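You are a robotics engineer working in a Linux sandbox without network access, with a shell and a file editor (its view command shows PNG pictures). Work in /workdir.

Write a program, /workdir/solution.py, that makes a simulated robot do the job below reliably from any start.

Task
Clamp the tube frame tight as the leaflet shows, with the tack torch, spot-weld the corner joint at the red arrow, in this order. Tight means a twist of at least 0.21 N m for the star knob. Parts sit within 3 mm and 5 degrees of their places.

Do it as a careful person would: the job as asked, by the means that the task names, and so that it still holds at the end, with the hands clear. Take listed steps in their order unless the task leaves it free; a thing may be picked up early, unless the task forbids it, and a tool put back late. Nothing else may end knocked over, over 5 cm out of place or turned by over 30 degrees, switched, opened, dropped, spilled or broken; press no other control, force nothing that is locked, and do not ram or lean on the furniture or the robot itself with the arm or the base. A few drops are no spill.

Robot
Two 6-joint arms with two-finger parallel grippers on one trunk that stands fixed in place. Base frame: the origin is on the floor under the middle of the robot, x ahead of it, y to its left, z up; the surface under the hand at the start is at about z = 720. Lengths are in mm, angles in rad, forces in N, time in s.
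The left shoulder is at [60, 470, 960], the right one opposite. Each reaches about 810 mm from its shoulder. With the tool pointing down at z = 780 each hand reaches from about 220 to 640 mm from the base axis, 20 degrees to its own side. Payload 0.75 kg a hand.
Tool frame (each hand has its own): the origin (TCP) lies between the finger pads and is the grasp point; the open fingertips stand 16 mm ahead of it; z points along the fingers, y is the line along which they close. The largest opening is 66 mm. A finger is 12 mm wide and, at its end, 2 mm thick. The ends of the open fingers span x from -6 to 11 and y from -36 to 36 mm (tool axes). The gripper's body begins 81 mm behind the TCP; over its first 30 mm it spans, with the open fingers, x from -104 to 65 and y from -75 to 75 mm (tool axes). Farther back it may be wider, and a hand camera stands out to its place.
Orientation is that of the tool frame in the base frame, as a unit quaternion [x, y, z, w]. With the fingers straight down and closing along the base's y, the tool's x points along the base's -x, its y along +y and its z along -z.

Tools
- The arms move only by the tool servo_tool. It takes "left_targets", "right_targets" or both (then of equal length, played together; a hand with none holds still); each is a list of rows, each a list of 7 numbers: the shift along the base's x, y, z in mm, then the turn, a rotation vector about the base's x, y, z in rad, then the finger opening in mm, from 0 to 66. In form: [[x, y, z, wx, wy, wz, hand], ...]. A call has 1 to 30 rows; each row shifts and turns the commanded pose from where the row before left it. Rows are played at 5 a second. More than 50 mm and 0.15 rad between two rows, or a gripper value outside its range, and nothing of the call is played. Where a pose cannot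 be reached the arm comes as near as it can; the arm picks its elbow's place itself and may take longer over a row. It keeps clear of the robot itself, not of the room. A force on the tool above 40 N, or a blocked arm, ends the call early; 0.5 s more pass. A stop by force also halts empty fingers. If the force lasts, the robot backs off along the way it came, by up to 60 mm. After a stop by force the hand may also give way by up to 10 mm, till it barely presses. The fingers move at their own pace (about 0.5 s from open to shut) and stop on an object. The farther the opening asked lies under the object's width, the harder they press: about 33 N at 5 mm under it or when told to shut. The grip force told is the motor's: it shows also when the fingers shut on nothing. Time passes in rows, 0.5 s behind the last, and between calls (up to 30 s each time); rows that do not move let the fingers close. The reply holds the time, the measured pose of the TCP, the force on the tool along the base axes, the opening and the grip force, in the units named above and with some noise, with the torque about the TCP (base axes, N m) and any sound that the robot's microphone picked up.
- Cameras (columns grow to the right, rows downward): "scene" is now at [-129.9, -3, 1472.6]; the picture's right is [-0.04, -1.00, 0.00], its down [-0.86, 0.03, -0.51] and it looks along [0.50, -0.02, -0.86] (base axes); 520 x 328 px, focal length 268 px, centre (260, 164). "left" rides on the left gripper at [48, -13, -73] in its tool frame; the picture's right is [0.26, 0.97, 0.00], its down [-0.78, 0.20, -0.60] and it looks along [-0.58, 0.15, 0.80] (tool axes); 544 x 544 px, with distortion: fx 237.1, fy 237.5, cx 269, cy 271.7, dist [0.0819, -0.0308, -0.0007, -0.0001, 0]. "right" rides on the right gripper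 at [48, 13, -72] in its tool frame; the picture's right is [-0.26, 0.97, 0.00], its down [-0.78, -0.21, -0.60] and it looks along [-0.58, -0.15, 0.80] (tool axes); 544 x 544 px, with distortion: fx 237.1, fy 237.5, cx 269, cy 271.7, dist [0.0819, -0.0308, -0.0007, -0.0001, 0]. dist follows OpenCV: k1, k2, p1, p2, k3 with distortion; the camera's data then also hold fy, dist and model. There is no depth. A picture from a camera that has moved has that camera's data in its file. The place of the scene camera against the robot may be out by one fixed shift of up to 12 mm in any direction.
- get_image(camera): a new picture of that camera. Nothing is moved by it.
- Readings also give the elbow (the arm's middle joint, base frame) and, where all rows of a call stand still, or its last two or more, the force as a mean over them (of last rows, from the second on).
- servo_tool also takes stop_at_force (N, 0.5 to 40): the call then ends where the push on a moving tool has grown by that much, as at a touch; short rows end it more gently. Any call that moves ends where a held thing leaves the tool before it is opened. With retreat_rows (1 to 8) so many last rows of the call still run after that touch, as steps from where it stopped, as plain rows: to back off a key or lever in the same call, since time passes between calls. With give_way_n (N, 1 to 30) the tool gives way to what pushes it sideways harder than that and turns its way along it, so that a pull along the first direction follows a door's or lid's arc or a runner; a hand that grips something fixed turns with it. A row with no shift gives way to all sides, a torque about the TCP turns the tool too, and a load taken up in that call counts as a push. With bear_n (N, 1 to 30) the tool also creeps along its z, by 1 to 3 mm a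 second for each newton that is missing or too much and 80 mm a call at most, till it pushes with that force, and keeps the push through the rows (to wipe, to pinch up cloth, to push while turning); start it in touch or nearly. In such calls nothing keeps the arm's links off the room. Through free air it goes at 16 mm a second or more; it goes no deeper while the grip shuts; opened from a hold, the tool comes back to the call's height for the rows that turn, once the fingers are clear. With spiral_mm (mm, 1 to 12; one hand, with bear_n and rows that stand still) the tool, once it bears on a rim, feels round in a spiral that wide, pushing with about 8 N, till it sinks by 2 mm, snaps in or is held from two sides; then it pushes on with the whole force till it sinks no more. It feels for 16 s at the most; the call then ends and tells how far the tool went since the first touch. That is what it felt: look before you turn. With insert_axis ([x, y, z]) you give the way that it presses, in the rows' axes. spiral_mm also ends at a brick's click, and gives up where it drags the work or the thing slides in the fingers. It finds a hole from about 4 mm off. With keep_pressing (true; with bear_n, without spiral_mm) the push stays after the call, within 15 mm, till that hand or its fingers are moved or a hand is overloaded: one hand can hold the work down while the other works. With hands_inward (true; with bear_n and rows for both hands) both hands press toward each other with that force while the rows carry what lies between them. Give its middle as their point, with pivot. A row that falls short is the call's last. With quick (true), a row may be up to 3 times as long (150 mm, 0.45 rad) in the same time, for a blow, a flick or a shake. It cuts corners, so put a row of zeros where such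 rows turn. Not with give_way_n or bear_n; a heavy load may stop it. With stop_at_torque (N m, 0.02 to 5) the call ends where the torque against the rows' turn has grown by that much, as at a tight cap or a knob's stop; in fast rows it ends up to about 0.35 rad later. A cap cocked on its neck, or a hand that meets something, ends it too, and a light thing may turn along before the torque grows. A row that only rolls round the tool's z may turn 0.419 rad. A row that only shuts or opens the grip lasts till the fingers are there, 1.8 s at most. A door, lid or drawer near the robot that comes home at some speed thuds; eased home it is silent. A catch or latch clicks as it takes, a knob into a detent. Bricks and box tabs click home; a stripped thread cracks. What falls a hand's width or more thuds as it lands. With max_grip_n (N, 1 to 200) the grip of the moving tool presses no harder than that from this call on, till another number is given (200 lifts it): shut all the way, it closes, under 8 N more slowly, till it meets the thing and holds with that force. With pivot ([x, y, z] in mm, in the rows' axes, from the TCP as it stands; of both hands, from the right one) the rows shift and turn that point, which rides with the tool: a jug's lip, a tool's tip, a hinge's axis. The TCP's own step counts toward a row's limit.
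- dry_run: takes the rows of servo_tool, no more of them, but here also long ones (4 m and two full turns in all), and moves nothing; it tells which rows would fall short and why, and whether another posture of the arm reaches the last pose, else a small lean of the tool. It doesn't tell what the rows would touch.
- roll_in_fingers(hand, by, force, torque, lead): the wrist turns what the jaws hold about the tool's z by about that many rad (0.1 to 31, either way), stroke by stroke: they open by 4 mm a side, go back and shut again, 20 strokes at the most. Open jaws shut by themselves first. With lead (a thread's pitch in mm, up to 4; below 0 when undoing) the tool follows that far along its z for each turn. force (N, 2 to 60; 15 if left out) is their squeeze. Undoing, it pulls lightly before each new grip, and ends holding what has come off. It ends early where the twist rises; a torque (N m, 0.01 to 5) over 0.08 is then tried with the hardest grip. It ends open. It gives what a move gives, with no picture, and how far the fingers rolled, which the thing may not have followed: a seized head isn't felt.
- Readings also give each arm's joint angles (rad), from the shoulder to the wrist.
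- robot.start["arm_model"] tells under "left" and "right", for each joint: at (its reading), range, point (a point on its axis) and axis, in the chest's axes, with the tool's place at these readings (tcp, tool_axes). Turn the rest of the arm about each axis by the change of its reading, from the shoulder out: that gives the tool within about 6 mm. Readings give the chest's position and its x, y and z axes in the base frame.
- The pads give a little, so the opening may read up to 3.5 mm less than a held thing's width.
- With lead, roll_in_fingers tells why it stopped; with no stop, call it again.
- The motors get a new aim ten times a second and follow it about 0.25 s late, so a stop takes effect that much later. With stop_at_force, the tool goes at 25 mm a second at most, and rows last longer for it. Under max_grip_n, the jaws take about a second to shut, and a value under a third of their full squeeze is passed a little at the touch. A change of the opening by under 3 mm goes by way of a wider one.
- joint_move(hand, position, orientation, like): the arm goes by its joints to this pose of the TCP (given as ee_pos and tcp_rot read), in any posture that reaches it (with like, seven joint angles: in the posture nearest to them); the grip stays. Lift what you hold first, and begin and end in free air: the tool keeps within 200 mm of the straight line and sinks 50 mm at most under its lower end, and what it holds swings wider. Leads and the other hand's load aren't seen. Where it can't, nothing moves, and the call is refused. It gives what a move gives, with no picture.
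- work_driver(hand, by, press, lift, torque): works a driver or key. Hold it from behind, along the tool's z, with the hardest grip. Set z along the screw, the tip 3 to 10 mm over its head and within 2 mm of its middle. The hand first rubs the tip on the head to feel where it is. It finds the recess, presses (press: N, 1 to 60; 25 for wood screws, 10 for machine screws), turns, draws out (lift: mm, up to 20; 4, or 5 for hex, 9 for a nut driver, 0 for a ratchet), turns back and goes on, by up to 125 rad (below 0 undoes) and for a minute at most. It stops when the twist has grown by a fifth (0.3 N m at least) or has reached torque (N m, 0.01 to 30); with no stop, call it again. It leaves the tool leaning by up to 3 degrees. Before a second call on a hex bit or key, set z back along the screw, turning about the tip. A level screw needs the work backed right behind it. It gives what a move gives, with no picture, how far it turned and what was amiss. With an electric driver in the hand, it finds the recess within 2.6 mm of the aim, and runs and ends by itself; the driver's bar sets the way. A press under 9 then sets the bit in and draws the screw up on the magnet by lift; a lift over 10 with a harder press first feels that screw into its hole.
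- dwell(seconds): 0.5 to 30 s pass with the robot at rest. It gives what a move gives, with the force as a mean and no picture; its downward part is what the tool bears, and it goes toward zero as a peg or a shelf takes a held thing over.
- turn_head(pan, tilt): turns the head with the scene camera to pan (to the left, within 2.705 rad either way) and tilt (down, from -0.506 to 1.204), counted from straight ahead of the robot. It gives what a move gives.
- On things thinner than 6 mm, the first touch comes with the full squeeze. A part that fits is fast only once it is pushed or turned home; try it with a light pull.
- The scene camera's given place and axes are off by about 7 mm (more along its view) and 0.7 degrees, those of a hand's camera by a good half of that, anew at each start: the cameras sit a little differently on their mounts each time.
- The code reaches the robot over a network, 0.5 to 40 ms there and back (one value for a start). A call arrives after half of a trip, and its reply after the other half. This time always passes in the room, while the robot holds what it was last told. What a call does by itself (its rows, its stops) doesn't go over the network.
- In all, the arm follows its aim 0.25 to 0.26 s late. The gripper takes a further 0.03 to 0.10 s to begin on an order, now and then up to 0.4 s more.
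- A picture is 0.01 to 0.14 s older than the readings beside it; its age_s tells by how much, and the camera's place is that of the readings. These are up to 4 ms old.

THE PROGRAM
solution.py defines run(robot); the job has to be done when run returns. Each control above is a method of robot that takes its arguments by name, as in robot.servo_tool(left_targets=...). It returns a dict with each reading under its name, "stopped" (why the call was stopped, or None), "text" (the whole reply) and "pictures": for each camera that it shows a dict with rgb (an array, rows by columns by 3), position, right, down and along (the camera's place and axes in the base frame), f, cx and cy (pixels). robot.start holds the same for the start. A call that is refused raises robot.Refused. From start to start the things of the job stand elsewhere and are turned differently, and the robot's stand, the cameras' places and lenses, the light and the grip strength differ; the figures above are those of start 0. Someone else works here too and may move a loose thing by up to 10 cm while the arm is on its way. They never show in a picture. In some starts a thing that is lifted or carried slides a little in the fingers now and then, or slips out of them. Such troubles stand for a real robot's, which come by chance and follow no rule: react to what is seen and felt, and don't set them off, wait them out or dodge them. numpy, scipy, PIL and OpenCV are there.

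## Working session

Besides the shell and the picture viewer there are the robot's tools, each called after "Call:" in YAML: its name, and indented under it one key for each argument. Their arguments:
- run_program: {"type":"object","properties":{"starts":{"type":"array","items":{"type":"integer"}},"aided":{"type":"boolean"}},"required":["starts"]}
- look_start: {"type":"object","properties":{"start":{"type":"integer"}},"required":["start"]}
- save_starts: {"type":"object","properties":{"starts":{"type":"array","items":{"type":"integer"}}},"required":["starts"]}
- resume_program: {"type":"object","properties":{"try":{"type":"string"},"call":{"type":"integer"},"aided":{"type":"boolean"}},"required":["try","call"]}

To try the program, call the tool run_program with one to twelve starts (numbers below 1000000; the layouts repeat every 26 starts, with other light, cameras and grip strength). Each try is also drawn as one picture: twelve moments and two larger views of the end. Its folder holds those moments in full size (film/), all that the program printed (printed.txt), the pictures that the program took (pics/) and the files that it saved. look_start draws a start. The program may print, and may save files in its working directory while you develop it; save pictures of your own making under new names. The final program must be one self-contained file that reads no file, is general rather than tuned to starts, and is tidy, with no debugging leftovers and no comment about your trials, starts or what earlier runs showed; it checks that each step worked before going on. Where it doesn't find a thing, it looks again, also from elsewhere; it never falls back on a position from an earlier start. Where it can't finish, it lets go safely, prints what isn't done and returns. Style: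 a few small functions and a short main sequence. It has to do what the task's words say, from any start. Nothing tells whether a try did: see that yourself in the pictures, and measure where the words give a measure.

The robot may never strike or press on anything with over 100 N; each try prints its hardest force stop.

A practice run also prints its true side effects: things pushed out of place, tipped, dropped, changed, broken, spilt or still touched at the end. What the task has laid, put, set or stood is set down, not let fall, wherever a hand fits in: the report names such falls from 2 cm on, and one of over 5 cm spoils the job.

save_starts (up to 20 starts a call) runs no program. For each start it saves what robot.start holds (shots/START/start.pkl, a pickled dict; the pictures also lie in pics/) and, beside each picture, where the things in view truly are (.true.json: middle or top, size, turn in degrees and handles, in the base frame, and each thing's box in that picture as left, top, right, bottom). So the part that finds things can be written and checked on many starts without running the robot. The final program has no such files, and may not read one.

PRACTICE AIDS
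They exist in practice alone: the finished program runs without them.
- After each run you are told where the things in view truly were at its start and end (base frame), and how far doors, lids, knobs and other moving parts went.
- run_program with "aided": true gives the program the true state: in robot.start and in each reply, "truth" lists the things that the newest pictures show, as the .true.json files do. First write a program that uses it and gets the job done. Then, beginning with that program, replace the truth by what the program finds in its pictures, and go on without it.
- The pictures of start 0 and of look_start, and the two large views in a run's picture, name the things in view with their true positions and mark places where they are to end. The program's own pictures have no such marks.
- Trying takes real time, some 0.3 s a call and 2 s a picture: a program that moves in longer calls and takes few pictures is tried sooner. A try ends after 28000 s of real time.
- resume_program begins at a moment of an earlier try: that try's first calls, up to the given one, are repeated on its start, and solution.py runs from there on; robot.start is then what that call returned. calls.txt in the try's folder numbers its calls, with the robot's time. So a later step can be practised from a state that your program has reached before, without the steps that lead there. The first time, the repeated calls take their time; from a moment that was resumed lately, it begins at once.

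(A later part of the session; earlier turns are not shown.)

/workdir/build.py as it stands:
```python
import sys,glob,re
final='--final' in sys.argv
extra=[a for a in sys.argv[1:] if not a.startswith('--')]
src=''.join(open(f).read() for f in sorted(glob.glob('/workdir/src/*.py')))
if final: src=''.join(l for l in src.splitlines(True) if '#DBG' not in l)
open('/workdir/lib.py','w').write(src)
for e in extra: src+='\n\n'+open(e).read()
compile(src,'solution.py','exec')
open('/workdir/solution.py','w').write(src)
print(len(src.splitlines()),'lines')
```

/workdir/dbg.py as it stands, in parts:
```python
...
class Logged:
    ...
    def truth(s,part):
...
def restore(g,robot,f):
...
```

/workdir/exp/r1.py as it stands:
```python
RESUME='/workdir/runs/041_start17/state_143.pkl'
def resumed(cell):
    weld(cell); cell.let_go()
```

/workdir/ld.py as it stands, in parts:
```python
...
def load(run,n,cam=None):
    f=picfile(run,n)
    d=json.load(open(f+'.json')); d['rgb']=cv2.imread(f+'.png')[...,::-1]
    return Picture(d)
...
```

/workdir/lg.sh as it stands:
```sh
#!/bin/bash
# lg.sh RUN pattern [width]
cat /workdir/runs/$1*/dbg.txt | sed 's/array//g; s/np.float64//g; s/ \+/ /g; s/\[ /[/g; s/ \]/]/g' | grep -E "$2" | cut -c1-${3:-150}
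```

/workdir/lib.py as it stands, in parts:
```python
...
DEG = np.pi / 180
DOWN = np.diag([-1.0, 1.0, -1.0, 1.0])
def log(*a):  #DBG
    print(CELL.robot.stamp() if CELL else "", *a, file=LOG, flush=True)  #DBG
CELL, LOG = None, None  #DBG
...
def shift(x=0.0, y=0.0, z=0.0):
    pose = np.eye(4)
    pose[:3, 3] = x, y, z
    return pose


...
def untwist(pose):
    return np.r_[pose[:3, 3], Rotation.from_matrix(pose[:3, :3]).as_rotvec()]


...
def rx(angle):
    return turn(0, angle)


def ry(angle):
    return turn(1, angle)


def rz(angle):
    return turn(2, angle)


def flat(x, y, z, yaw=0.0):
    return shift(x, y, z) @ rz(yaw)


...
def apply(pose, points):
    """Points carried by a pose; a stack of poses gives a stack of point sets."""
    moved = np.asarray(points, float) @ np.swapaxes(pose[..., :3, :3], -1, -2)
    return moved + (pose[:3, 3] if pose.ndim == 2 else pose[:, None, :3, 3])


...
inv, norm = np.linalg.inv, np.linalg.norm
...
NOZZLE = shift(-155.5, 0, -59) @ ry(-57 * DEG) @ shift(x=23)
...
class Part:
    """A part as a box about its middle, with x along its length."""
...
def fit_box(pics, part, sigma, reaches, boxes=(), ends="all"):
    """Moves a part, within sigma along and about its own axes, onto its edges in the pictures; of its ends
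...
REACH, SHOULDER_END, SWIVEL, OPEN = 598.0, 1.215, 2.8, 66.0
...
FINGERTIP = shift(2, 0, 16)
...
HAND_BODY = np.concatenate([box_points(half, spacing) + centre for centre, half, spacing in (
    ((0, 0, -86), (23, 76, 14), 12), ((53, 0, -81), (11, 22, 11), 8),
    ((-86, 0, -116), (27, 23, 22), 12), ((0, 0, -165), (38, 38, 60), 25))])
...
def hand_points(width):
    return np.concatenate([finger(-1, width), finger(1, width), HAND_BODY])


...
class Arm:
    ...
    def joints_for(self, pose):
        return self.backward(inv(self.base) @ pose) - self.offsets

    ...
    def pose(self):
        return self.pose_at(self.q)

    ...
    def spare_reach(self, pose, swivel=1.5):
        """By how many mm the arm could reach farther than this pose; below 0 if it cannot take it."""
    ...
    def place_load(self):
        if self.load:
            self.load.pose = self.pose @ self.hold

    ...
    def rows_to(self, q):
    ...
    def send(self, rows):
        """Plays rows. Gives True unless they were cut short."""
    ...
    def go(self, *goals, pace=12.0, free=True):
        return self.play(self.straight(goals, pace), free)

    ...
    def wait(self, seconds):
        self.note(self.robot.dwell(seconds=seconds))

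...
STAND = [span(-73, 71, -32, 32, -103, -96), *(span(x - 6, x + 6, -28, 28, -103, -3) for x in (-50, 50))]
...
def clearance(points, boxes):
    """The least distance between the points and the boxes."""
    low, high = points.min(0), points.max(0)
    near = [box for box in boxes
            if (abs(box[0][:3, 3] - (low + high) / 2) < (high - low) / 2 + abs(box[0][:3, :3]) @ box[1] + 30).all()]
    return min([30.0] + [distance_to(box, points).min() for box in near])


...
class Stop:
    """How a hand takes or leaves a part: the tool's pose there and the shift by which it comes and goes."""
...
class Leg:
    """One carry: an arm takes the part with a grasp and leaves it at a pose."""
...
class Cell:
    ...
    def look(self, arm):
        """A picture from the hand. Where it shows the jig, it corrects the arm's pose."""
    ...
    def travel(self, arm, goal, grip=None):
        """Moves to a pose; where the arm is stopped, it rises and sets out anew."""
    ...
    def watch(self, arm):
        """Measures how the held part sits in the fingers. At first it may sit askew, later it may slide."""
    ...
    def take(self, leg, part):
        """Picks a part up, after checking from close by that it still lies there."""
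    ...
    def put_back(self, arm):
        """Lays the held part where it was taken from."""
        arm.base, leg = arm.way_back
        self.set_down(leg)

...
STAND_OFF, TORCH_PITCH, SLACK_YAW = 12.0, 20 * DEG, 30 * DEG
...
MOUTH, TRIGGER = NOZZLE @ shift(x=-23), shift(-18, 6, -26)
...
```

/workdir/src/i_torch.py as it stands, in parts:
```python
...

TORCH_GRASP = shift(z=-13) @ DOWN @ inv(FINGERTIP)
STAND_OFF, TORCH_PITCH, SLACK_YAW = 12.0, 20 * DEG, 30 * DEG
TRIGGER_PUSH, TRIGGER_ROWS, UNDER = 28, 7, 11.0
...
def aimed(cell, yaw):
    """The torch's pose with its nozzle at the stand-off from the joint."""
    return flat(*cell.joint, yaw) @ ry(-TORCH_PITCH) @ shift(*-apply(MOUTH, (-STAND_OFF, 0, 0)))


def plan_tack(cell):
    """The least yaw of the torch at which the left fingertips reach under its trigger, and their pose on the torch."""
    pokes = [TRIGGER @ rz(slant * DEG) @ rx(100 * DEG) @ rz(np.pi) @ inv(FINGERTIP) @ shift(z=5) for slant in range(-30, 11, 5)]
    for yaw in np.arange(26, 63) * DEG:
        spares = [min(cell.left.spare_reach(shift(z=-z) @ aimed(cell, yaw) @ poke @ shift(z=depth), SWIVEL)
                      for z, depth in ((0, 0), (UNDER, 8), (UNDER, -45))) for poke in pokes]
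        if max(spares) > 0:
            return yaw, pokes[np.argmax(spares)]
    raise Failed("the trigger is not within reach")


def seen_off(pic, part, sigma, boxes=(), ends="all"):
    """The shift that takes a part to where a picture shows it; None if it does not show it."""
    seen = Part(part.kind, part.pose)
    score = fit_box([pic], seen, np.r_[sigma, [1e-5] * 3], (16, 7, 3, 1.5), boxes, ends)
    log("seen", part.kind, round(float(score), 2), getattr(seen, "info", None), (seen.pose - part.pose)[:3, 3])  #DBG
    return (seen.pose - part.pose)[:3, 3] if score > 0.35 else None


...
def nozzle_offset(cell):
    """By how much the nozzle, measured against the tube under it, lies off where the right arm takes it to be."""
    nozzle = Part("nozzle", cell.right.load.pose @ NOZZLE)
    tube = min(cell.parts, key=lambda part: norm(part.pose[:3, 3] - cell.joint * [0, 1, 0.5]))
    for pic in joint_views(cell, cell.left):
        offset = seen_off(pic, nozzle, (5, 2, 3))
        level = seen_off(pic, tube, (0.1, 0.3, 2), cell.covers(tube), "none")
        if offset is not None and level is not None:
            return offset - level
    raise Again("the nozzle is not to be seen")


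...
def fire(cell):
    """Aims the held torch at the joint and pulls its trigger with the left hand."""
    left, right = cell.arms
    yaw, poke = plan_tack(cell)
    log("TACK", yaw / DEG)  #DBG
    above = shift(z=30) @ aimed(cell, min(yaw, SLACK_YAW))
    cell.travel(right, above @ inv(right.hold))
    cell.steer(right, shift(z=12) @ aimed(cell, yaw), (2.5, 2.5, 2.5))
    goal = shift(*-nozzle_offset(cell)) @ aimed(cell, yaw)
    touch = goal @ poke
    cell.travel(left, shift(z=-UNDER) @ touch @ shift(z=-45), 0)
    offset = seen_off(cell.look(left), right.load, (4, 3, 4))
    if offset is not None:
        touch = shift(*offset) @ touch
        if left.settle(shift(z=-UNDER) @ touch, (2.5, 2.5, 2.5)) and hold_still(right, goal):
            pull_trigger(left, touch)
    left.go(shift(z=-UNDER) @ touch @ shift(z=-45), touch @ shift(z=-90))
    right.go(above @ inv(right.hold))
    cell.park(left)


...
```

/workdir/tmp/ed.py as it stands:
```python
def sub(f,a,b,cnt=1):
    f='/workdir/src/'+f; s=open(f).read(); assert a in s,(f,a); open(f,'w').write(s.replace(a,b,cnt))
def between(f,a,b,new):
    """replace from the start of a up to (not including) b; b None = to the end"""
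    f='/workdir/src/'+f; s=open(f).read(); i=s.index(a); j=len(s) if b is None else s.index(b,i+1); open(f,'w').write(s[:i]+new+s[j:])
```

View /workdir/tmp/a.png

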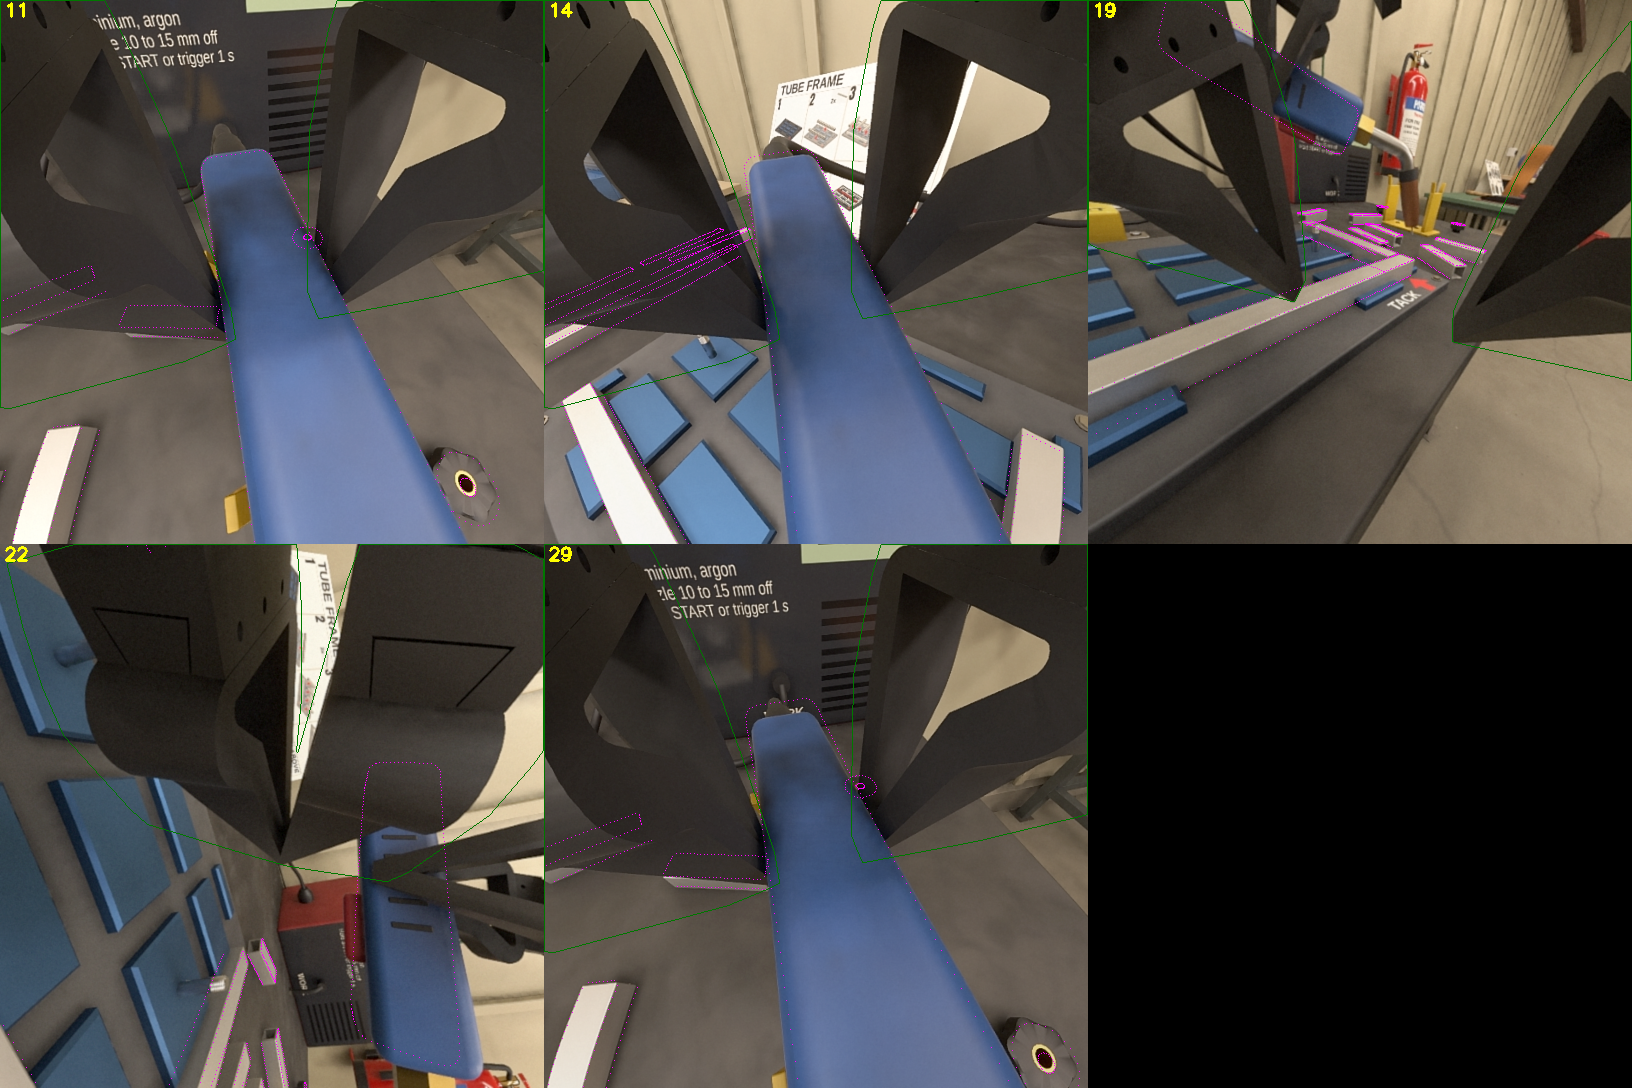

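```bash
cd /workdir/tmp && cat > e1.py <<'E'
from ed import *
sub('i_torch.py','TORCH_GRASP = shift(z=-13) @ DOWN','TORCH_GRASP = shift(8, 0, -13) @ ry(-30 * DEG) @ DOWN')
E
python3 e1.py; cd ..; python3 build.py exp/r1.py; cat > tmp/u8.py <<'E'
import sys; sys.path.insert(0,'/workdir')
from show import *
import dbg, lib
st=pickle.load(open('/workdir/shots/0/start.pkl','rb'))
class R: start=st
cell=dbg.restore(vars(lib),R,'/workdir/runs/041_start17/state_143.pkl')
L,Rr=cell.arms
for a in cell.arms: a.offsets=np.zeros(6)
for J in [(515,-110),(465,-110),(515,-60),(515,-10),(465,-60),(465,-10),(465,40),(415,-10),(415,40)]:
    for a in cell.arms: a.base=shift(-J[0],-J[1],-732)
    yaw,poke=plan_tack(cell); T=aimed(cell,yaw); S=shift(60,-420,91)
    hl=apply(T@poke,hand_points(0)); hr=apply(T@TORCH_GRASP,hand_points(32))
    print(J,round(yaw/DEG),Rr.joints_for(T@TORCH_GRASP),round(Rr.spare_reach(T@TORCH_GRASP)),Rr.joints_for(S@TORCH_GRASP),round(Rr.spare_reach(S@TORCH_GRASP)),'hands',norm(hl[:,None]-hr,axis=2).min().round(1),L.joints_for(T@poke))
print(clearance(apply(TORCH_GRASP,HAND_BODY),Part('tack torch',np.eye(4)).boxes),clearance(apply(TORCH_GRASP,hand_points(50)),STAND))
E
python3 tmp/u8.py
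```

```text
1647 lines
(515, -110) 55 [ 0.49  0.46  1.85  1.5   0.36 -1.82] -1 [-0.14  0.5   1.79  0.22  0.34 -0.33] 175 hands 1.6 [ 1.02  1.14  0.89 -2.34  0.29 -2.64]
(465, -110) 42 [ 0.56  0.35  2.04  2.28  0.17 -2.39] -1 [-0.16  0.38  2.01  0.33  0.25 -0.47] -1 hands 1.0 [ 0.93  1.14  0.87  1.99  0.27 -0.85]
(515, -60) 36 [ 0.6   0.52  1.74  0.79  0.03 -0.8 ] -1 [-0.02  0.49  1.81  0.04  0.32 -0.06] 179 hands 0.8 [ 0.86  1.14  0.92  2.52  0.32 -1.37]
(515, -10) 26 [ 0.7   0.6   1.58 -1.08  0.22  1.23] -1 [ 0.1   0.49  1.8  -0.15  0.33  0.22] 178 hands 1.9 [ 0.8   1.1   1.05  2.57  0.48 -1.45]
(465, -60) 26 [ 0.69  0.42  1.91 -1.84  0.19  2.  ] -1 [-0.03  0.37  2.03  0.06  0.22 -0.08] -1 hands 1.0 [ 0.9   1.12  0.98  2.51  0.41 -1.38]
(465, -10) 26 [ 0.78  0.5   1.76 -1.45  0.25  1.66] -1 [ 0.11  0.37  2.02 -0.24  0.23  0.32] -1 hands 1.0 [ 0.84  1.    1.26  2.56  0.56 -1.48]
(465, 40) 26 [ 0.86  0.6   1.59 -1.18  0.33  1.43] 133 [ 0.24  0.39  1.98 -0.45  0.28  0.64] 218 hands 1.9 [ 0.8   0.9   1.5   2.74  0.7  -1.66]
(415, -10) 26 [ 0.87  0.42  1.92 -1.63  0.31  1.91] -1 [ 0.13  0.26  2.22 -0.42  0.15  0.52] -1 hands 1.0 [ 0.91  0.91  1.45  2.76  0.63 -1.66]
(415, 40) 26 [ 0.94  0.51  1.74 -1.37  0.38  1.69] 164 [ 0.28  0.28  2.18 -0.68  0.22  0.91] -1 hands 1.0 [ 0.84  0.83  1.65  2.71  0.75 -1.66]
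22.47818472546173 17.607618586514825
```

```bash
cd /workdir/tmp && cat > e1.py <<'E'
from ed import *
sub('i_torch.py','TORCH_GRASP = shift(8, 0, -13) @ ry(-30 * DEG) @ DOWN','TORCH_GRASP = shift(z=-13) @ DOWN')
E
python3 e1.py; cd ..; cat > exp/r2.py <<'E'
RESUME='/workdir/runs/041_start17/state_143.pkl'
def hold_now(cell):
    r=cell.right; pic=cell.look(r); p=Part('tack torch',r.load.pose)
    s=fit_box([pic],p,np.array([2,1,2,0.02,0.1,0.02]),(14,6,3,1.5))
    r.hold=inv(r.pose)@p.pose; r.place_load()
    log('   hold',round(s,2),untwist(inv(r.hold0)@r.hold)*[1,1,1,57,57,57],r.width,cell.robot.truth(p),r.reply['right_ft_torque'],r.reply['right_ft_force'])
def resumed(cell):
    torch = next(part for part in cell.parts if part.kind == "tack torch"); r=cell.right
    for x,z,lean in ((20,-13,0),(35,-13,0),(10,-24,0),(5,-13,-15)):
        G=shift(x,0,z)@ry(-lean*DEG)@DOWN@inv(FINGERTIP)
        log('GRASP',x,z,lean)
        r.base=r.fitted_base
        cell.take(Leg(r,G,Stop(0,torch.pose@G,np.array([0,0,45.]),50),None,0),torch)
        r.hold0=r.hold
        r.wait(5); hold_now(cell)
        cell.travel(r,shift(z=30)@aimed(cell,30*DEG)@inv(r.hold)); hold_now(cell)
        r.go(shift(z=20)@aimed(cell,55*DEG)@inv(r.hold))
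        r.go(shift(z=20)@aimed(cell,55*DEG)@inv(r.hold))
        for k in range(3):
            hold_now(cell); r.wait(8)
        hold_now(cell)
        r.go(shift(z=30)@aimed(cell,30*DEG)@inv(r.hold)); hold_now(cell); r.first_hold=r.hold
        cell.put_back(r)
E
python3 build.py exp/r2.py
```

```text
1667 lines
```

Call:
resume_program:
  try: "041_start17"
  call: 143
  aided: true

```text
start 17: the program ran to its end; ended at 451 s after 106 calls; force stops 0; side effects: none; picture: runs/043_start17/film.png
truly, at the start (base frame, mm): long tube middle [517.0, 115.0, 730.0], turned -8.0 degrees; long tube middle [520.0, 181.0, 730.0], turned 0.0 degrees; cross tube middle [445.0, 225.0, 730.0], turned 0.0 degrees; cross tube middle [666.0, 231.0, 730.0], turned -7.0 degrees; cross tube middle [460.0, 273.0, 730.0], turned 0.0 degrees; cross tube middle [635.0, 275.0, 730.0], turned 0.0 degrees; short tube middle [418.0, -358.0, 730.0], turned -29.0 degrees; short tube middle [422.0, -439.0, 730.0], turned -176.0 degrees; short tube middle [532.0, -330.0, 730.0], turned -10.0 degrees; short tube middle [542.0, -387.0, 730.0], turned -9.0 degrees; short tube middle [694.0, -353.0, 730.0], turned -71.0 degrees; short tube middle [641.0, -459.0, 730.0], turned 73.0 degrees; clamp bar middle [616.0, 379.0, 725.0], turned 165.0 degrees; star knob middle [492.0, -624.0, 730.0], turned -93.0 degrees; tack torch middle [547.0, -530.0, 800.0], turned 180.0 degrees; frame jig middle [515.0, -110.0, 746.0], turned -90.0 degrees
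truly, at the end (base frame, mm): long tube middle [425.0, -110.0, 742.0], turned -90.0 degrees; long tube middle [520.0, 181.0, 730.0], turned 0.0 degrees; cross tube middle [519.0, -260.0, 742.0], turned -180.0 degrees; cross tube middle [666.0, 231.0, 730.0], turned -7.0 degrees; cross tube middle [460.0, 273.0, 730.0], turned 0.0 degrees; cross tube middle [635.0, 275.0, 730.0], turned 0.0 degrees; short tube middle [418.0, -358.0, 730.0], turned -29.0 degrees; short tube middle [422.0, -439.0, 730.0], turned -176.0 degrees; short tube middle [532.0, -330.0, 730.0], turned -10.0 degrees; short tube middle [542.0, -387.0, 730.0], turned -9.0 degrees; short tube middle [694.0, -353.0, 730.0], turned -71.0 degrees; short tube middle [641.0, -459.0, 730.0], turned 73.0 degrees; clamp bar middle [616.0, 379.0, 725.0], turned 165.0 degrees; star knob middle [700.0, -601.0, 730.0], turned 47.0 degrees; star knob middle [492.0, -624.0, 730.0], turned -93.0 degrees; tack torch middle [551.0, -530.0, 800.0], turned -179.0 degrees
truly, parts that move: weld start button slides from 0 (shut) to 4 (open) mm: -0 at the start, -0 to -0 on the way, -0 at the end
),torch)
    ~~~~~~~~~^^^^^^^^^^^^^^^^^^^^^^^^^^^^^^^^^^^^^^^^^^^^^^^^^^^^^^^^^^^^^^^^^^^
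  File "solution.py", line 1208, in take
    tool = self.refind([self.look(arm)], part, 1.2, 4) @ tool
           ~~~~~~~~~~~^^^^^^^^^^^^^^^^^^^^^^^^^^^^^^^^
  File "solution.py", line 1184, in refind
    raise Again(f"the {part.kind} is not where it was")
<run_path>.Again: the tack torch is not where it was

real 271 s
```

```bash
cd /workdir && ./lg.sh 043 'GRASP|hold|gripped|Err|Again' 220 
```

```text
[0 254s] GRASP 20 -13 0
[9 265s] gripped 31.6 [-0.04 -0.18 0.39] 33.2
[13 273s] hold 0.98 [1.92 -0.06 -0.57 0.1 0.72 -0.11] 31.6 T-err [30.86 -0.19 19.93] yaw -0.1 tilt 1/1.2 [0.06, -0.26, 0.01] [10.3, -0.6, -8.8]
[15 276s] hold 0.85 [2.21 -0.09 -0.82 0.09 0.6 -0.14] 31.6 T-err [20.56 11.58 30.32] yaw -0.4 tilt 19/18.7 [-0.18, 0.27, -0.09] [19.6, 9.1, -6.5]
[18 280s] hold 0.81 [3.45 0.55 -0.33 -0.43 3.67 -1.33] 31.9 T-err [15.55 20.27 29.45] yaw -0.3 tilt 17/16.3 [-0.18, 0.1, -0.81] [6.4, -3.3, -2.4]
[20 288s] hold 0.78 [3.87 0.61 -0.32 -0.56 4.22 -1.46] 31.9 T-err [15.58 20.84 28.89] yaw -0.3 tilt 16/15.6 [-0.15, 0.12, -0.8] [3.9, -2.9, -4.2]
[22 297s] hold 0.81 [4.04 0.64 -0.38 -0.62 4.35 -1.53] 31.9 T-err [16.08 20.29 28.86] yaw -0.3 tilt 16/15.4 [-0.13, 0.5, -0.82] [4.6, -3.3, -3.6]
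[24 305s] hold 0.8 [4.13 0.66 -0.32 -0.77 4.53 -1.57] 31.9 T-err [15.85 20.64 29.06] yaw -0.3 tilt 16/15.1 [-0.09, 0.36, -0.83] [5.1, -3.7, -4.8]
[26 308s] hold 0.9 [4.13 0.53 -0.17 -1.09 4.64 -1.7] 31.9 T-err [20.23 12.94 31.1] yaw -0.5 tilt 21/20.1 [0.0, 0.09, -0.1] [12.9, 7.9, -8.2]
[33 318s] GRASP 35 -13 0
[42 327s] gripped 31.6 [-0.4 0.4 0.61] 33.3
[46 335s] hold 0.88 [0.2 -0.03 -0.06 -0.08 0.14 -0.04] 31.6 T-err [30.72 0.38 20.79] yaw -0.6 tilt 0/0.9 [0.05, -0.39, 0.01] [5.9, -2.4, -9.7]
[48 338s] hold 0.82 [0.52 -0.02 -0.14 0.06 0.17 -0.07] 31.6 T-err [19.96 10.52 30.2] yaw 0.2 tilt 20/19.0 [-0.22, 0.23, -0.07] [20.7, 11.3, -4.6]
[51 342s] hold 0.67 [1.36 0.32 0.02 0.04 1.13 -0.41] 31.6 T-err [14. 18.42 30.3] yaw -0.4 tilt 19/18.1 [0.07, -0.21, -0.79] [3.0, -5.0, -12.3]
[53 350s] hold 0.63 [1.63 0.46 0.22 -0.1 1.65 -0.62] 31.6 T-err [13.07 18.21 29.96] yaw -0.5 tilt 19/18.0 [-0.14, 0.22, -0.76] [12.2, 1.4, -8.4]
[55 359s] hold 0.67 [1.73 0.55 0.35 -0.23 1.89 -0.73] 31.6 T-err [14.28 18.64 30.09] yaw -0.5 tilt 19/18.0 [-0.15, 0.28, -0.79] [12.2, 1.1, -7.1]
[57 367s] hold 0.69 [1.7 0.65 0.56 -0.24 2.16 -0.84] 31.6 T-err [13.29 18.84 29.85] yaw 0.4 tilt 19/17.9 [-0.14, 0.24, -0.84] [9.9, -0.9, -7.1]
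[59 370s] hold 0.88 [1.67 0.64 0.67 -0.32 2.28 -1.03] 31.6 T-err [19.04 11.42 30.86] yaw -0.7 tilt 21/20.3 [-0.04, 0.21, -0.12] [-11.0, -7.7, -5.7]
[67 382s] GRASP 10 -24 0
[76 392s] gripped 31.6 [0.88 1.83 0.67] 33.0
[80 399s] hold 0.64 [1.34 -0.04 -0.16 0. 0.32 -0.08] 31.6 T-err [32. 0.7 20.22] yaw 0.2 tilt 1/1.1 [0.03, -0.36, 0.03] [3.6, -0.6, -10.2]
[82 402s] hold 0.9 [2.43 -0.08 -0.39 -0. 0.52 -0.13] 31.6 T-err [21.55 11.04 30.45] yaw -0.7 tilt 19/18.6 [-0.26, 0.28, -0.04] [17.5, 8.5, -6.5]
[85 406s] hold 0.05 [2.32 -0.44 0.29 0.06 -1.41 -0.7] 31.9 T-err [16.83 21.07 20.27] yaw 1.1 tilt 6/21.2 [-0.18, -0.08, -0.71] [1.4, -3.0, -4.5]
[87 415s] hold 0.07 [2.19 -0.45 0.8 0.07 -1.26 -1.07] 31.9 T-err [16.97 21.41 20.93] yaw 0.7 tilt 6/21.0 [-0.15, -0.06, -0.69] [1.1, -4.0, -4.4]
[89 423s] hold 0.07 [1.62 -0.46 0.75 0.13 -2.21 -1.88] 31.9 T-err [16.46 20.06 20.32] yaw -0.2 tilt 6/21.9 [-0.16, -0.01, -0.71] [1.1, -2.3, -4.7]
[91 432s] hold 0.07 [1.43 -0.24 0.74 0.09 -2.86 -2.38] 31.9 T-err [16.07 20.18 19.75] yaw -0.7 tilt 6/22.6 [-0.18, 0.03, -0.68] [1.7, -3.0, -4.2]
[93 434s] hold 0.0 [1.32 -0.03 0.86 0.08 -1.22 -2.77] 31.9 T-err [22.13 14.94 20.29] yaw 0.0 tilt 7/19.4 [0.17, -0.29, -0.08] [-15.3, -9.3, -4.5]
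[100 444s] GRASP 5 -13 -15
 raise Again(f"the {part.kind} is not where it was")
<run_path>.Again: the tack torch is not where it was
```

```bash
cd /workdir/tmp && cat > e1.py <<'E'
from ed import *
sub('i_torch.py','TORCH_GRASP = shift(z=-13) @ DOWN','TORCH_GRASP = shift(33, 0, -12) @ DOWN')
sub('i_torch.py','''    nozzle = Part("nozzle", cell.right.load.pose @ NOZZLE)
''','')
sub('i_torch.py','''        offset = seen_off(pic, nozzle, (5, 2, 3))''','''        cell.watch(cell.right)
        offset = seen_off(pic, Part("nozzle", cell.right.load.pose @ NOZZLE), (5, 2, 3))''')
sub('i_torch.py','''    offset = seen_off(cell.look(left), right.load, (4, 3, 4))''','''    cell.watch(right)
    offset = seen_off(cell.look(left), right.load, (4, 3, 4))''')
E
python3 e1.py; cd ..; cat > exp/p.py <<'E'
def pull_trigger(arm, touch):
    arm.go(touch,pace=4,free=False)
    log('touch',(arm.pose - touch)[:3, 3], arm.robot.torch())
    for arm.push in (-10,-15,-20,-24,-28,-28,-28):
        arm.send(arm.rows_to(arm.target))
        log('push',arm.push,(arm.pose - touch)[:3, 3], arm.robot.torch())
    arm.push=0
    arm.go(shift(z=-UNDER) @ touch,pace=8,free=False)
    log("off", (arm.pose - touch)[:3, 3], arm.robot.torch())
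    CELL.look(arm); CELL.watch(CELL.right)
E
python3 build.py exp/r1.py exp/p.py
```

```text
1660 lines
```

Call:
resume_program:
  try: "041_start17"
  call: 143
  aided: true

```text
start 17: the program ran to its end; ended at 342 s after 56 calls; force stops 0; side effects: none; picture: runs/044_start17/film.png
truly, at the start (base frame, mm): long tube middle [517.0, 115.0, 730.0], turned -8.0 degrees; long tube middle [520.0, 181.0, 730.0], turned 0.0 degrees; cross tube middle [445.0, 225.0, 730.0], turned 0.0 degrees; cross tube middle [666.0, 231.0, 730.0], turned -7.0 degrees; cross tube middle [460.0, 273.0, 730.0], turned 0.0 degrees; cross tube middle [635.0, 275.0, 730.0], turned 0.0 degrees; short tube middle [418.0, -358.0, 730.0], turned -29.0 degrees; short tube middle [422.0, -439.0, 730.0], turned -176.0 degrees; short tube middle [532.0, -330.0, 730.0], turned -10.0 degrees; short tube middle [542.0, -387.0, 730.0], turned -9.0 degrees; short tube middle [694.0, -353.0, 730.0], turned -71.0 degrees; short tube middle [641.0, -459.0, 730.0], turned 73.0 degrees; clamp bar middle [616.0, 379.0, 725.0], turned 165.0 degrees; star knob middle [492.0, -624.0, 730.0], turned -93.0 degrees; tack torch middle [547.0, -530.0, 800.0], turned 180.0 degrees; frame jig middle [515.0, -110.0, 746.0], turned -90.0 degrees
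truly, at the end (base frame, mm): long tube middle [425.0, -110.0, 742.0], turned -90.0 degrees; long tube middle [520.0, 181.0, 730.0], turned 0.0 degrees; cross tube middle [519.0, -260.0, 742.0], turned -180.0 degrees; cross tube middle [666.0, 231.0, 730.0], turned -7.0 degrees; cross tube middle [460.0, 273.0, 730.0], turned 0.0 degrees; cross tube middle [635.0, 275.0, 730.0], turned 0.0 degrees; short tube middle [418.0, -358.0, 730.0], turned -29.0 degrees; short tube middle [422.0, -439.0, 730.0], turned -176.0 degrees; short tube middle [532.0, -330.0, 730.0], turned -10.0 degrees; short tube middle [542.0, -387.0, 730.0], turned -9.0 degrees; short tube middle [694.0, -353.0, 730.0], turned -71.0 degrees; short tube middle [641.0, -459.0, 730.0], turned 73.0 degrees; clamp bar middle [616.0, 379.0, 725.0], turned 165.0 degrees; star knob middle [700.0, -601.0, 730.0], turned 47.0 degrees; star knob middle [492.0, -624.0, 730.0], turned -93.0 degrees; tack torch middle [548.0, -531.0, 800.0], turned -180.0 degrees
truly, parts that move: weld start button slides from 0 (shut) to 4 (open) mm: -0 at the start, -0 to -0 on the way, -0 at the end

  File "/workdir/dbg.py", line 59, in run
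    g['CELL']=cell=restore(g,robot,g['RESUME']); g['resumed'](cell)
                                                 ~~~~~~~~~~~~^^^^^^
  File "solution.py", line 1648, in resumed
    weld(cell); cell.let_go()
    ~~~~^^^^^^
  File "solution.py", line 1611, in weld
    raise Again("no bead shows on the joint")
<run_path>.Again: no bead shows on the joint

real 117 s
```

```bash
cd /workdir && ./lg.sh 044 '.' 220 
```

```text
[4 259s] refind tack torch 0.87 (270, 264, 84, 52) [-4.75 0.74 -1.59 -0. -0.22 0.33] T-err [26.46 0.2 21.41] yaw -0.0 tilt 0/0.2
[6 261s] refind tack torch 1.0 (91, 91, 19, 18) [2.61 0.17 0. 0. 0. -0.03] T-err [29.07 0.37 21.42] yaw -0.0 tilt 0/0.2
[9 265s] gripped 31.6 [-0.52 -0.11 1.22] 33.2
[11 267s] watch 0.96 (48, 46, 16, 13) [0.36 0.26 -0.05 0. 0.23 -0.29] T-err [29.62 0.3 19.81] yaw -0.3 tilt 1/0.8
[11 267s] TACK 54.0
[14 273s] watch 0.6 (52, 31, 16, 15) [0.65 -0. -0.26 0. 0.15 -0.] T-err [12.91 16.62 30.29] yaw 0.4 tilt 20/19.5
[14 273s] steer [-4.02 -7.31 2.96 -4.14 -12.81 1.97]
[15 275s] steer [-4.9 -2.97 -2.53 -4.96 -6.89 -3.38]
[16 276s] steer [-2.58 -3.57 0.37 -2.6 -5.82 -0.39]
[17 278s] steer [-2.21 -1.26 -2.55 -2.22 -2.88 -2.85]
[20 284s] watch 0.54 (52, 28, 16, 12) [0.79 0. -0.7 -0. -0.08 -0.01] T-err [13.28 17.75 28.78] yaw 0.4 tilt 19/19.9
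[20 284s] seen nozzle 1.0 (45, 45, 10, 10) [-3.63 -3.53 2.65]
[20 284s] seen cross tube 0.75 (136, 102, 0, 0) [-0. 0.01 -0.39]
[20 284s] tight travel -4.314851302963916 0.5827085550739821
[23 294s] watch 0.54 (52, 28, 16, 13) [0.84 0. -0.77 -0. -0.09 -0.01] T-err [13.88 18.06 29.29] yaw 0.5 tilt 19/19.7
[24 294s] seen tack torch 0.62 (65, 40, 21, 16) [-3.56 -4.57 0.4]
[27 298s] aim [0.25 -0.06 2.3]
[29 300s] aim [0.31 0.45 1.41]
[31 302s] aim [1.28 -0.23 0.07]
[32 303s] touch [0.93 0.83 -2.88] [([-73.12, -144.5 , 29.27]), -7.4, (-126.0, 19, ([-1., -46., 139.]))]
[33 304s] push -10 [0.92 0.46 -2.02] [([-72.62, -144.27, 29.49]), -6.7, (-126.0, 18, ([-1., -46., 139.]))]
[34 305s] push -15 [0.95 0.72 -1.52] [([-72.17, -144.47, 29.82]), -7.1, (-126.0, 18, ([-1., -45., 140.]))]
[35 306s] push -20 [1.02 0.65 0.42] [([-71.18, -144.2 , 30.22]), -6.3, (-126.0, 18, ([-1., -45., 141.]))]
[36 306s] push -24 [1.18 0.07 2.14] [([-70.68, -144.36, 30.64]), -4.0, (-126.0, 16, ([0., -45., 142.]))]
[37 307s] push -28 [1.29 0.22 2.4] [([-70.58, -144.26, 30.84]), -4.7, (-126.0, 16, ([0., -45., 143.]))]
[38 308s] push -28 [1.39 0.1 3.03] [([-70.03, -144.19, 30.81]), -3.8, (-126.0, 16, ([0., -45., 143.]))]
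[39 309s] push -28 [1.49 0. 3.54] [([-69.93, -143.99, 31.01]), -3.9, (-126.0, 16, ([0., -45., 144.]))]
[40 310s] off [0.08 0.82 -11.6] [([-69.59, -144.19, 31.24]), -5.6, (-126.0, 15, ([0., -45., 144.]))]
[42 310s] watch 0.53 (51, 27, 16, 13) [0.78 -0. 0.11 0. 2.05 -0.] T-err [14.7 19.32 25.09] yaw 1.1 tilt 15/18.2
[49 331s] watch 0.46 (52, 24, 16, 13) [0.64 0.02 0.32 -0.01 1.7 0.] T-err [30.19 1.05 19.38] yaw 0.2 tilt 0/0.9
[49 331s] watch 0.86 (49, 42, 16, 13) [0.38 0.41 1.24 -0.01 2.38 -0.14] T-err [29.87 1.44 20.29] yaw 0.1 tilt 0/0.3
[49 331s] steer [1.82 0.84 3.37 1.8 3.43 3.36]
[50 333s] steer [0.61 -0.23 0.24 0.61 0.41 0.43]
[56 342s] bead 0.03442918
Traceback (most recent call last):
 File "/workdir/dbg.py", line 59, in run
 g['CELL']=cell=restore(g,robot,g['RESUME']); g['resumed'](cell)
 ~~~~~~~~~~~~^^^^^^
 File "solution.py", line 1648, in resumed
 weld(cell); cell.let_go()
 ~~~~^^^^^^
 File "solution.py", line 1611, in weld
 raise Again("no bead shows on the joint")
<run_path>.Again: no bead shows on the joint
```

```bash
cd /workdir && cat > tmp/u9.py <<'E'
import sys; sys.path.insert(0,'/workdir')
from show import *
import dbg, lib
st=pickle.load(open('/workdir/shots/0/start.pkl','rb'))
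class R: start=st
cell=dbg.restore(vars(lib),R,'/workdir/runs/041_start17/state_143.pkl')
L,Rr=cell.arms
def aimed(yaw,pitch,roll): return flat(*cell.joint, yaw) @ ry(-pitch*DEG) @rx(roll*DEG)@ shift(*-apply(MOUTH, (-STAND_OFF, 0, 0)))
G=shift(5,0,-12)@DOWN@inv(FINGERTIP)
def test(J):
 for pitch in (12,20,28):
  for roll in (0,10,20,30):
    ks=[(s,t) for s in range(-40,21,5) for t in range(80,101,5)]
    pokes = [TRIGGER @ rz(slant * DEG) @ rx(t * DEG) @ rz(np.pi) @ inv(FINGERTIP) @ shift(z=5) for slant,t in ks]
    for yaw in np.arange(44, 75) * DEG:
        T=aimed(yaw,pitch,roll)
        sp=[min(L.spare_reach(shift(z=z)@T @ poke@shift(z=d), SWIVEL) for z,d in ((-11,7),(0,0),(-11,-45))) for poke in pokes]
        if max(sp) > 0: break
    i=int(np.argmax(sp)); P=T@pokes[i]; d=[346,-256,71]-apply(T,(110,0,0))
    print(J,pitch,roll,'yaw',round(yaw/DEG),ks[i],'lead',round(norm(d)),T[:3,:3].T@d/norm(d),'tilt',round(np.degrees(np.arccos((T@NOZZLE)[2,0]))),L.joints_for(shift(z=-11)@P),Rr.joints_for(T@G),'z',round(P[2,3]))
for a in cell.arms: a.base=a.fitted_base
test('17')
E
python3 tmp/u9.py
```

```text
17 12 0 yaw 56 (-30, 100) lead 431 [-0.27 -0.96 -0.12] tilt 21 [ 0.87  1.18  0.91  2.55  0.31 -1.27] [ 0.6   0.71  1.17  0.1   1.05 -0.38] z 95
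17 12 10 yaw 59 (-35, 95) lead 432 [-0.31 -0.95  0.06] tilt 23 [ 0.86  1.17  0.87  2.08  0.27 -0.71] [ 0.53  0.8   1.03  0.29  1.21 -0.57] z 96
17 12 20 yaw 62 (-20, 85) lead 434 [-0.36 -0.9   0.24] tilt 28 [ 0.97  1.17  0.89 -2.28  0.28 -2.47] [ 0.47  0.93  0.81  0.42  1.43 -0.68] z 95
17 12 30 yaw 68 (-40, 95) lead 449 [-0.45 -0.8   0.4 ] tilt 35 [0.88 1.17 0.71 0.53 0.38 1.11] [ 0.45  1.18  0.39  0.54  1.76 -0.71] z 95
17 20 0 yaw 54 (-15, 100) lead 426 [-0.23 -0.95 -0.18] tilt 13 [ 0.98  1.17  0.87 -2.39  0.3  -2.63] [ 0.56  0.56  1.4   0.18  0.85 -0.44] z 113
17 20 10 yaw 58 (-35, 85) lead 430 [-0.3  -0.96  0.01] tilt 16 [ 0.87  1.18  0.86  2.37  0.32 -1.11] [ 0.49  0.64  1.28  0.39  1.02 -0.69] z 113
17 20 20 yaw 61 (-20, 80) lead 430 [-0.34 -0.92  0.2 ] tilt 22 [ 0.99  1.18  0.86 -2.23  0.31 -2.65] [ 0.43  0.76  1.09  0.53  1.25 -0.82] z 112
17 20 30 yaw 68 (-35, 90) lead 447 [-0.44 -0.81  0.38] tilt 30 [ 0.95  1.16  0.67 -0.11  0.39  1.67] [ 0.41  0.96  0.77  0.61  1.56 -0.9 ] z 114
17 28 0 yaw 53 (-30, 90) lead 428 [-0.23 -0.94 -0.24] tilt 5 [ 0.9   1.17  0.82  2.37  0.29 -1.33] [ 0.52  0.43  1.61  0.31  0.66 -0.56] z 129
17 28 10 yaw 58 (-20, 85) lead 434 [-0.3  -0.95 -0.03] tilt 10 [ 1.    1.16  0.85 -2.37  0.29 -2.72] [ 0.44  0.51  1.49  0.55  0.88 -0.87] z 129
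17 28 20 yaw 65 (-30, 90) lead 447 [-0.39 -0.9   0.19] tilt 18 [ 1.01  1.15  0.68 -0.6   0.35  1.93] [ 0.39  0.65  1.28  0.65  1.17 -1.04] z 131
17 28 30 yaw 68 (-30, 80) lead 447 [-0.43 -0.82  0.36] tilt 26 [ 1.02  1.16  0.68 -0.78  0.38  2.23] [ 0.35  0.82  1.02  0.71  1.44 -1.08] z 129
```

```bash
cd /workdir/tmp && cat > e1.py <<'E'
from ed import *
sub('i_torch.py','TORCH_GRASP = shift(33, 0, -12) @ DOWN','TORCH_GRASP = shift(5, 0, -12) @ DOWN')
sub('i_torch.py','STAND_OFF, TORCH_PITCH, SLACK_YAW = 12.0, 20 * DEG, 30 * DEG','TORCH_TILT = ry(-20 * DEG) @ rx(13 * DEG)\nSTAND_OFF, SLACK_YAW = 12.0, 30 * DEG')
sub('i_torch.py','@ ry(-TORCH_PITCH) @','@ TORCH_TILT @')
sub('i_torch.py','rx(100 * DEG)','rx(87 * DEG)')
sub('i_torch.py','range(-30, 11, 5)','range(-35, 11, 5)')
sub('i_torch.py','np.arange(26, 63)','np.arange(26, 66)')
E
python3 e1.py; cd ..; python3 build.py exp/r1.py exp/p.py; python3 tmp/u8.py
```

```text
1661 lines
(515, -110) 60 [ 0.48  0.68  1.21  0.42  1.11 -0.78] 69 [-0.11  0.75  1.21  0.    1.18 -0.11] 68 hands 3.1 [ 1.01  1.14  0.9  -2.3   0.27 -2.59]
(465, -110) 46 [ 0.48  0.52  1.51  0.42  0.9  -0.59] 118 [-0.13  0.59  1.51  0.    1.05 -0.13] 118 hands 4.6 [ 1.05  1.14  0.92 -2.57  0.31 -2.39]
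(515, -60) 41 [ 0.51  0.73  1.12  0.35  1.02 -0.39] 56 [-0.02  0.74  1.23  0.    1.17 -0.02] 72 hands 4.5 [ 0.86  1.13  0.92  2.45  0.29 -1.24]
(515, -10) 26 [ 0.55  0.77  1.04  0.23  0.97 -0.04] 46 [0.08 0.74 1.22 0.   1.18 0.08] 70 hands 6.1 [ 0.8   1.14  0.98  2.53  0.45 -1.41]
(465, -60) 28 [ 0.52  0.54  1.47  0.3   0.8  -0.18] 111 [-0.02  0.58  1.53  0.    1.04 -0.02] 121 hands 5.1 [ 0.91  1.14  0.95  2.59  0.37 -1.42]
(465, -10) 26 [ 0.6   0.62  1.33  0.24  0.83 -0.02] 87 [0.08 0.58 1.52 0.   1.04 0.08] 120 hands 5.1 [ 0.84  1.02  1.2   2.53  0.53 -1.43]
(465, 40) 26 [0.68 0.73 1.13 0.18 0.9  0.1 ] 57 [0.19 0.6  1.48 0.   1.06 0.19] 113 hands 6.1 [ 0.81  0.92  1.45  2.74  0.68 -1.65]
(415, -10) 26 [0.66 0.49 1.55 0.23 0.72 0.03] 126 [0.09 0.44 1.76 0.   0.93 0.09] 169 hands 5.1 [ 0.92  0.94  1.4   2.75  0.6  -1.62]
(415, 40) 26 [0.74 0.59 1.38 0.17 0.78 0.15] 94 [0.21 0.46 1.73 0.   0.95 0.21] 161 hands 5.1 [ 0.85  0.85  1.6   2.71  0.73 -1.63]
30.0 26.382934029347915
```

Call:
resume_program:
  try: "041_start17"
  call: 143
  aided: true

```text
start 17: the program ran to its end; ended at 349 s after 63 calls; force stops 0; side effects: none; picture: runs/045_start17/film.png
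truly, at the start (base frame, mm): long tube middle [517.0, 115.0, 730.0], turned -8.0 degrees; long tube middle [520.0, 181.0, 730.0], turned 0.0 degrees; cross tube middle [445.0, 225.0, 730.0], turned 0.0 degrees; cross tube middle [666.0, 231.0, 730.0], turned -7.0 degrees; cross tube middle [460.0, 273.0, 730.0], turned 0.0 degrees; cross tube middle [635.0, 275.0, 730.0], turned 0.0 degrees; short tube middle [418.0, -358.0, 730.0], turned -29.0 degrees; short tube middle [422.0, -439.0, 730.0], turned -176.0 degrees; short tube middle [532.0, -330.0, 730.0], turned -10.0 degrees; short tube middle [542.0, -387.0, 730.0], turned -9.0 degrees; short tube middle [694.0, -353.0, 730.0], turned -71.0 degrees; short tube middle [641.0, -459.0, 730.0], turned 73.0 degrees; clamp bar middle [616.0, 379.0, 725.0], turned 165.0 degrees; star knob middle [492.0, -624.0, 730.0], turned -93.0 degrees; tack torch middle [547.0, -530.0, 800.0], turned 180.0 degrees; frame jig middle [515.0, -110.0, 746.0], turned -90.0 degrees
truly, at the end (base frame, mm): long tube middle [425.0, -110.0, 742.0], turned -90.0 degrees; long tube middle [520.0, 181.0, 730.0], turned 0.0 degrees; cross tube middle [519.0, -260.0, 742.0], turned -180.0 degrees; cross tube middle [666.0, 231.0, 730.0], turned -7.0 degrees; cross tube middle [460.0, 273.0, 730.0], turned 0.0 degrees; cross tube middle [635.0, 275.0, 730.0], turned 0.0 degrees; short tube middle [418.0, -358.0, 730.0], turned -29.0 degrees; short tube middle [422.0, -439.0, 730.0], turned -176.0 degrees; short tube middle [532.0, -330.0, 730.0], turned -10.0 degrees; short tube middle [542.0, -387.0, 730.0], turned -9.0 degrees; short tube middle [694.0, -353.0, 730.0], turned -71.0 degrees; short tube middle [641.0, -459.0, 730.0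], turned 73.0 degrees; clamp bar middle [616.0, 379.0, 725.0], turned 165.0 degrees; star knob middle [700.0, -601.0, 730.0], turned 47.0 degrees; star knob middle [492.0, -624.0, 730.0], turned -93.0 degrees; tack torch middle [551.0, -529.0, 800.0], turned 180.0 degrees
truly, parts that move: weld start button slides from 0 (shut) to 4 (open) mm: -0 at the start, -0 to -0 on the way, -0 at the end

  File "/workdir/dbg.py", line 59, in run
    g['CELL']=cell=restore(g,robot,g['RESUME']); g['resumed'](cell)
                                                 ~~~~~~~~~~~~^^^^^^
  File "solution.py", line 1649, in resumed
    weld(cell); cell.let_go()
    ~~~~^^^^^^
  File "solution.py", line 1612, in weld
    raise Again("no bead shows on the joint")
<run_path>.Again: no bead shows on the joint

real 103 s
```

```bash
cd /workdir && ./lg.sh 045 '^\[' 220 
```

```text
[4 259s] refind tack torch 0.75 (271, 258, 99, 53) [-5.84 0.75 -1.56 -0. -0.05 0.38] T-err [25.38 0.21 21.44] yaw 0.0 tilt 0/0.0
[6 261s] refind tack torch 1.0 (119, 119, 19, 18) [3.03 0.25 0. -0. -0. -0.07] T-err [28.4 0.46 21.44] yaw -0.0 tilt 0/0.0
[9 264s] gripped 31.6 [-0.83 -0.5 0.28] 32.7
[11 266s] watch 1.0 (80, 80, 16, 14) [1.1 0.16 0.04 0. 0.16 -0.04] T-err [29.75 0.06 19.89] yaw -0.1 tilt 1/1.2
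[11 266s] TACK 59.99999999999999
[14 273s] watch 0.23 (80, 18, 16, 11) [-0.61 -0. 0.1 0. 0.34 -0.] T-err [17.59 14.54 29.38] yaw 4.3 tilt 22/22.6
[14 273s] watch 0.27 (79, 21, 16, 11) [-3.79 -0.25 -2.4 0.01 -4.53 -0.08] T-err [16.15 12.87 25.97] yaw 3.1 tilt 22/26.9
[14 273s] steer [-6.68 -7.38 3.68 -6.83 -13.5 3.43]
[15 274s] steer [-2.71 -1.93 3.26 -2.81 -6.89 2.92]
[16 276s] steer [-1.73 -3.94 0.66 -1.75 -6.43 0.42]
[17 277s] steer [-2.72 -1.55 -3.16 -2.74 -3.46 -3.62]
[18 279s] steer [-2.14 -0.97 -1.86 -2.14 -2.08 -2.57]
[21 285s] watch 0.16 (82, 13, 16, 11) [-0.55 -0. -0.18 0. -0.55 -0.] T-err [17.47 13.67 28.38] yaw 5.5 tilt 23/23.9
[21 285s] watch 0.26 (78, 20, 16, 11) [-5.11 -0.19 1.41 0.01 -1.53 -0.05] T-err [15.52 9.24 28.27] yaw 5.3 tilt 23/24.7
[21 285s] seen nozzle 1.0 (45, 45, 10, 10) [-7.52 -6.98 -1.23]
[21 285s] seen cross tube 0.76 (127, 97, 0, 0) [0. 0. -0.47]
[21 285s] tight travel -2.086202877532628 0.5053953215460623
[24 295s] watch 0.12 (82, 10, 16, 11) [-0.43 -0. -0.03 0. -0.42 -0.] T-err [17.79 14.41 29.59] yaw 5.6 tilt 23/23.8
[24 295s] watch 0.27 (78, 21, 16, 11) [-4.8 -0.22 1.18 0.01 -1.69 -0.06] T-err [15.95 10.27 29.19] yaw 5.2 tilt 23/24.9
[25 295s] seen tack torch 0.38 (74, 28, 31, 17) [-4.38 -4.07 -0.67]
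[28 298s] aim [-0.76 -0.02 1.62]
[30 301s] aim [1.3 0.36 3.]
[32 303s] aim [0.64 0.89 -0.95]
[34 305s] aim [1.95 1.55 0.94]
[36 308s] aim [-0.87 -0.44 -1.05]
[38 310s] aim [0.15 -0.81 0.13]
[39 311s] touch [-0.83 0.77 -3.48] [([-68.97, -142.45, 32.74]), -7.2, (-126.0, 24, ([4., -42., 139.]))]
[40 312s] push -10 [-0.43 1.2 -2.32] [([-68.62, -142.01, 32.99]), -7.5, (-126.0, 24, ([5., -42., 140.]))]
[41 313s] push -15 [-0.32 1.44 -1.94] [([-68.27, -141.76, 33.15]), -6.7, (-126.0, 24, ([5., -42., 140.]))]
[42 313s] push -20 [0.14 1.11 -0.09] [([-68.26, -141.66, 33.65]), -5.0, (-126.0, 24, ([5., -42., 141.]))]
[43 314s] push -24 [0.25 1.19 0.26] [([-67.91, -141.42, 33.8]), -6.3, (-126.0, 24, ([5., -42., 141.]))]
[44 315s] push -28 [0.24 0.99 1.34] [([-67.71, -141.22, 34.]), -5.3, (-126.0, 24, ([5., -42., 141.]))]
[45 316s] SOUND heard: click
[45 316s] push -28 [0.43 0.79 2.03] [([-67.61, -141.22, 34.3]), -4.5, (-126.0, 24, ([5., -42., 141.]))]
[46 316s] push -28 [0.63 0.8 2.5] [([-67.71, -141.42, 34.7]), -4.8, (-126.0, 24, ([5., -41., 142.]))]
[47 318s] off [0.83 0.26 -10.4] [([-66.94, -142.1 , 34.56]), -6.6, (-126.0, 24, ([6., -42., 142.]))]
[49 318s] watch 0.13 (82, 11, 16, 11) [-0.47 -0. -0.09 0. -0.62 -0.] T-err [17.3 13.74 29.8] yaw 6.5 tilt 24/24.0
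[49 318s] watch 0.26 (77, 20, 16, 11) [-4.8 -0.21 -0.4 0.01 -3.61 -0.06] T-err [15.48 10.22 27.99] yaw 5.7 tilt 24/26.6
[56 339s] watch 0.54 (80, 43, 16, 13) [-1.38 0.01 -1.4 -0. -2.14 -0.02] T-err [28.01 0.32 20.41] yaw 0.9 tilt 1/2.7
[56 339s] steer [1.51 0.86 -1.5 1.36 2.97 4.49]
[57 340s] steer [-1.36 0.65 0.34 -1.37 2.11 0.46]
[63 349s] bead 0.02658468
```

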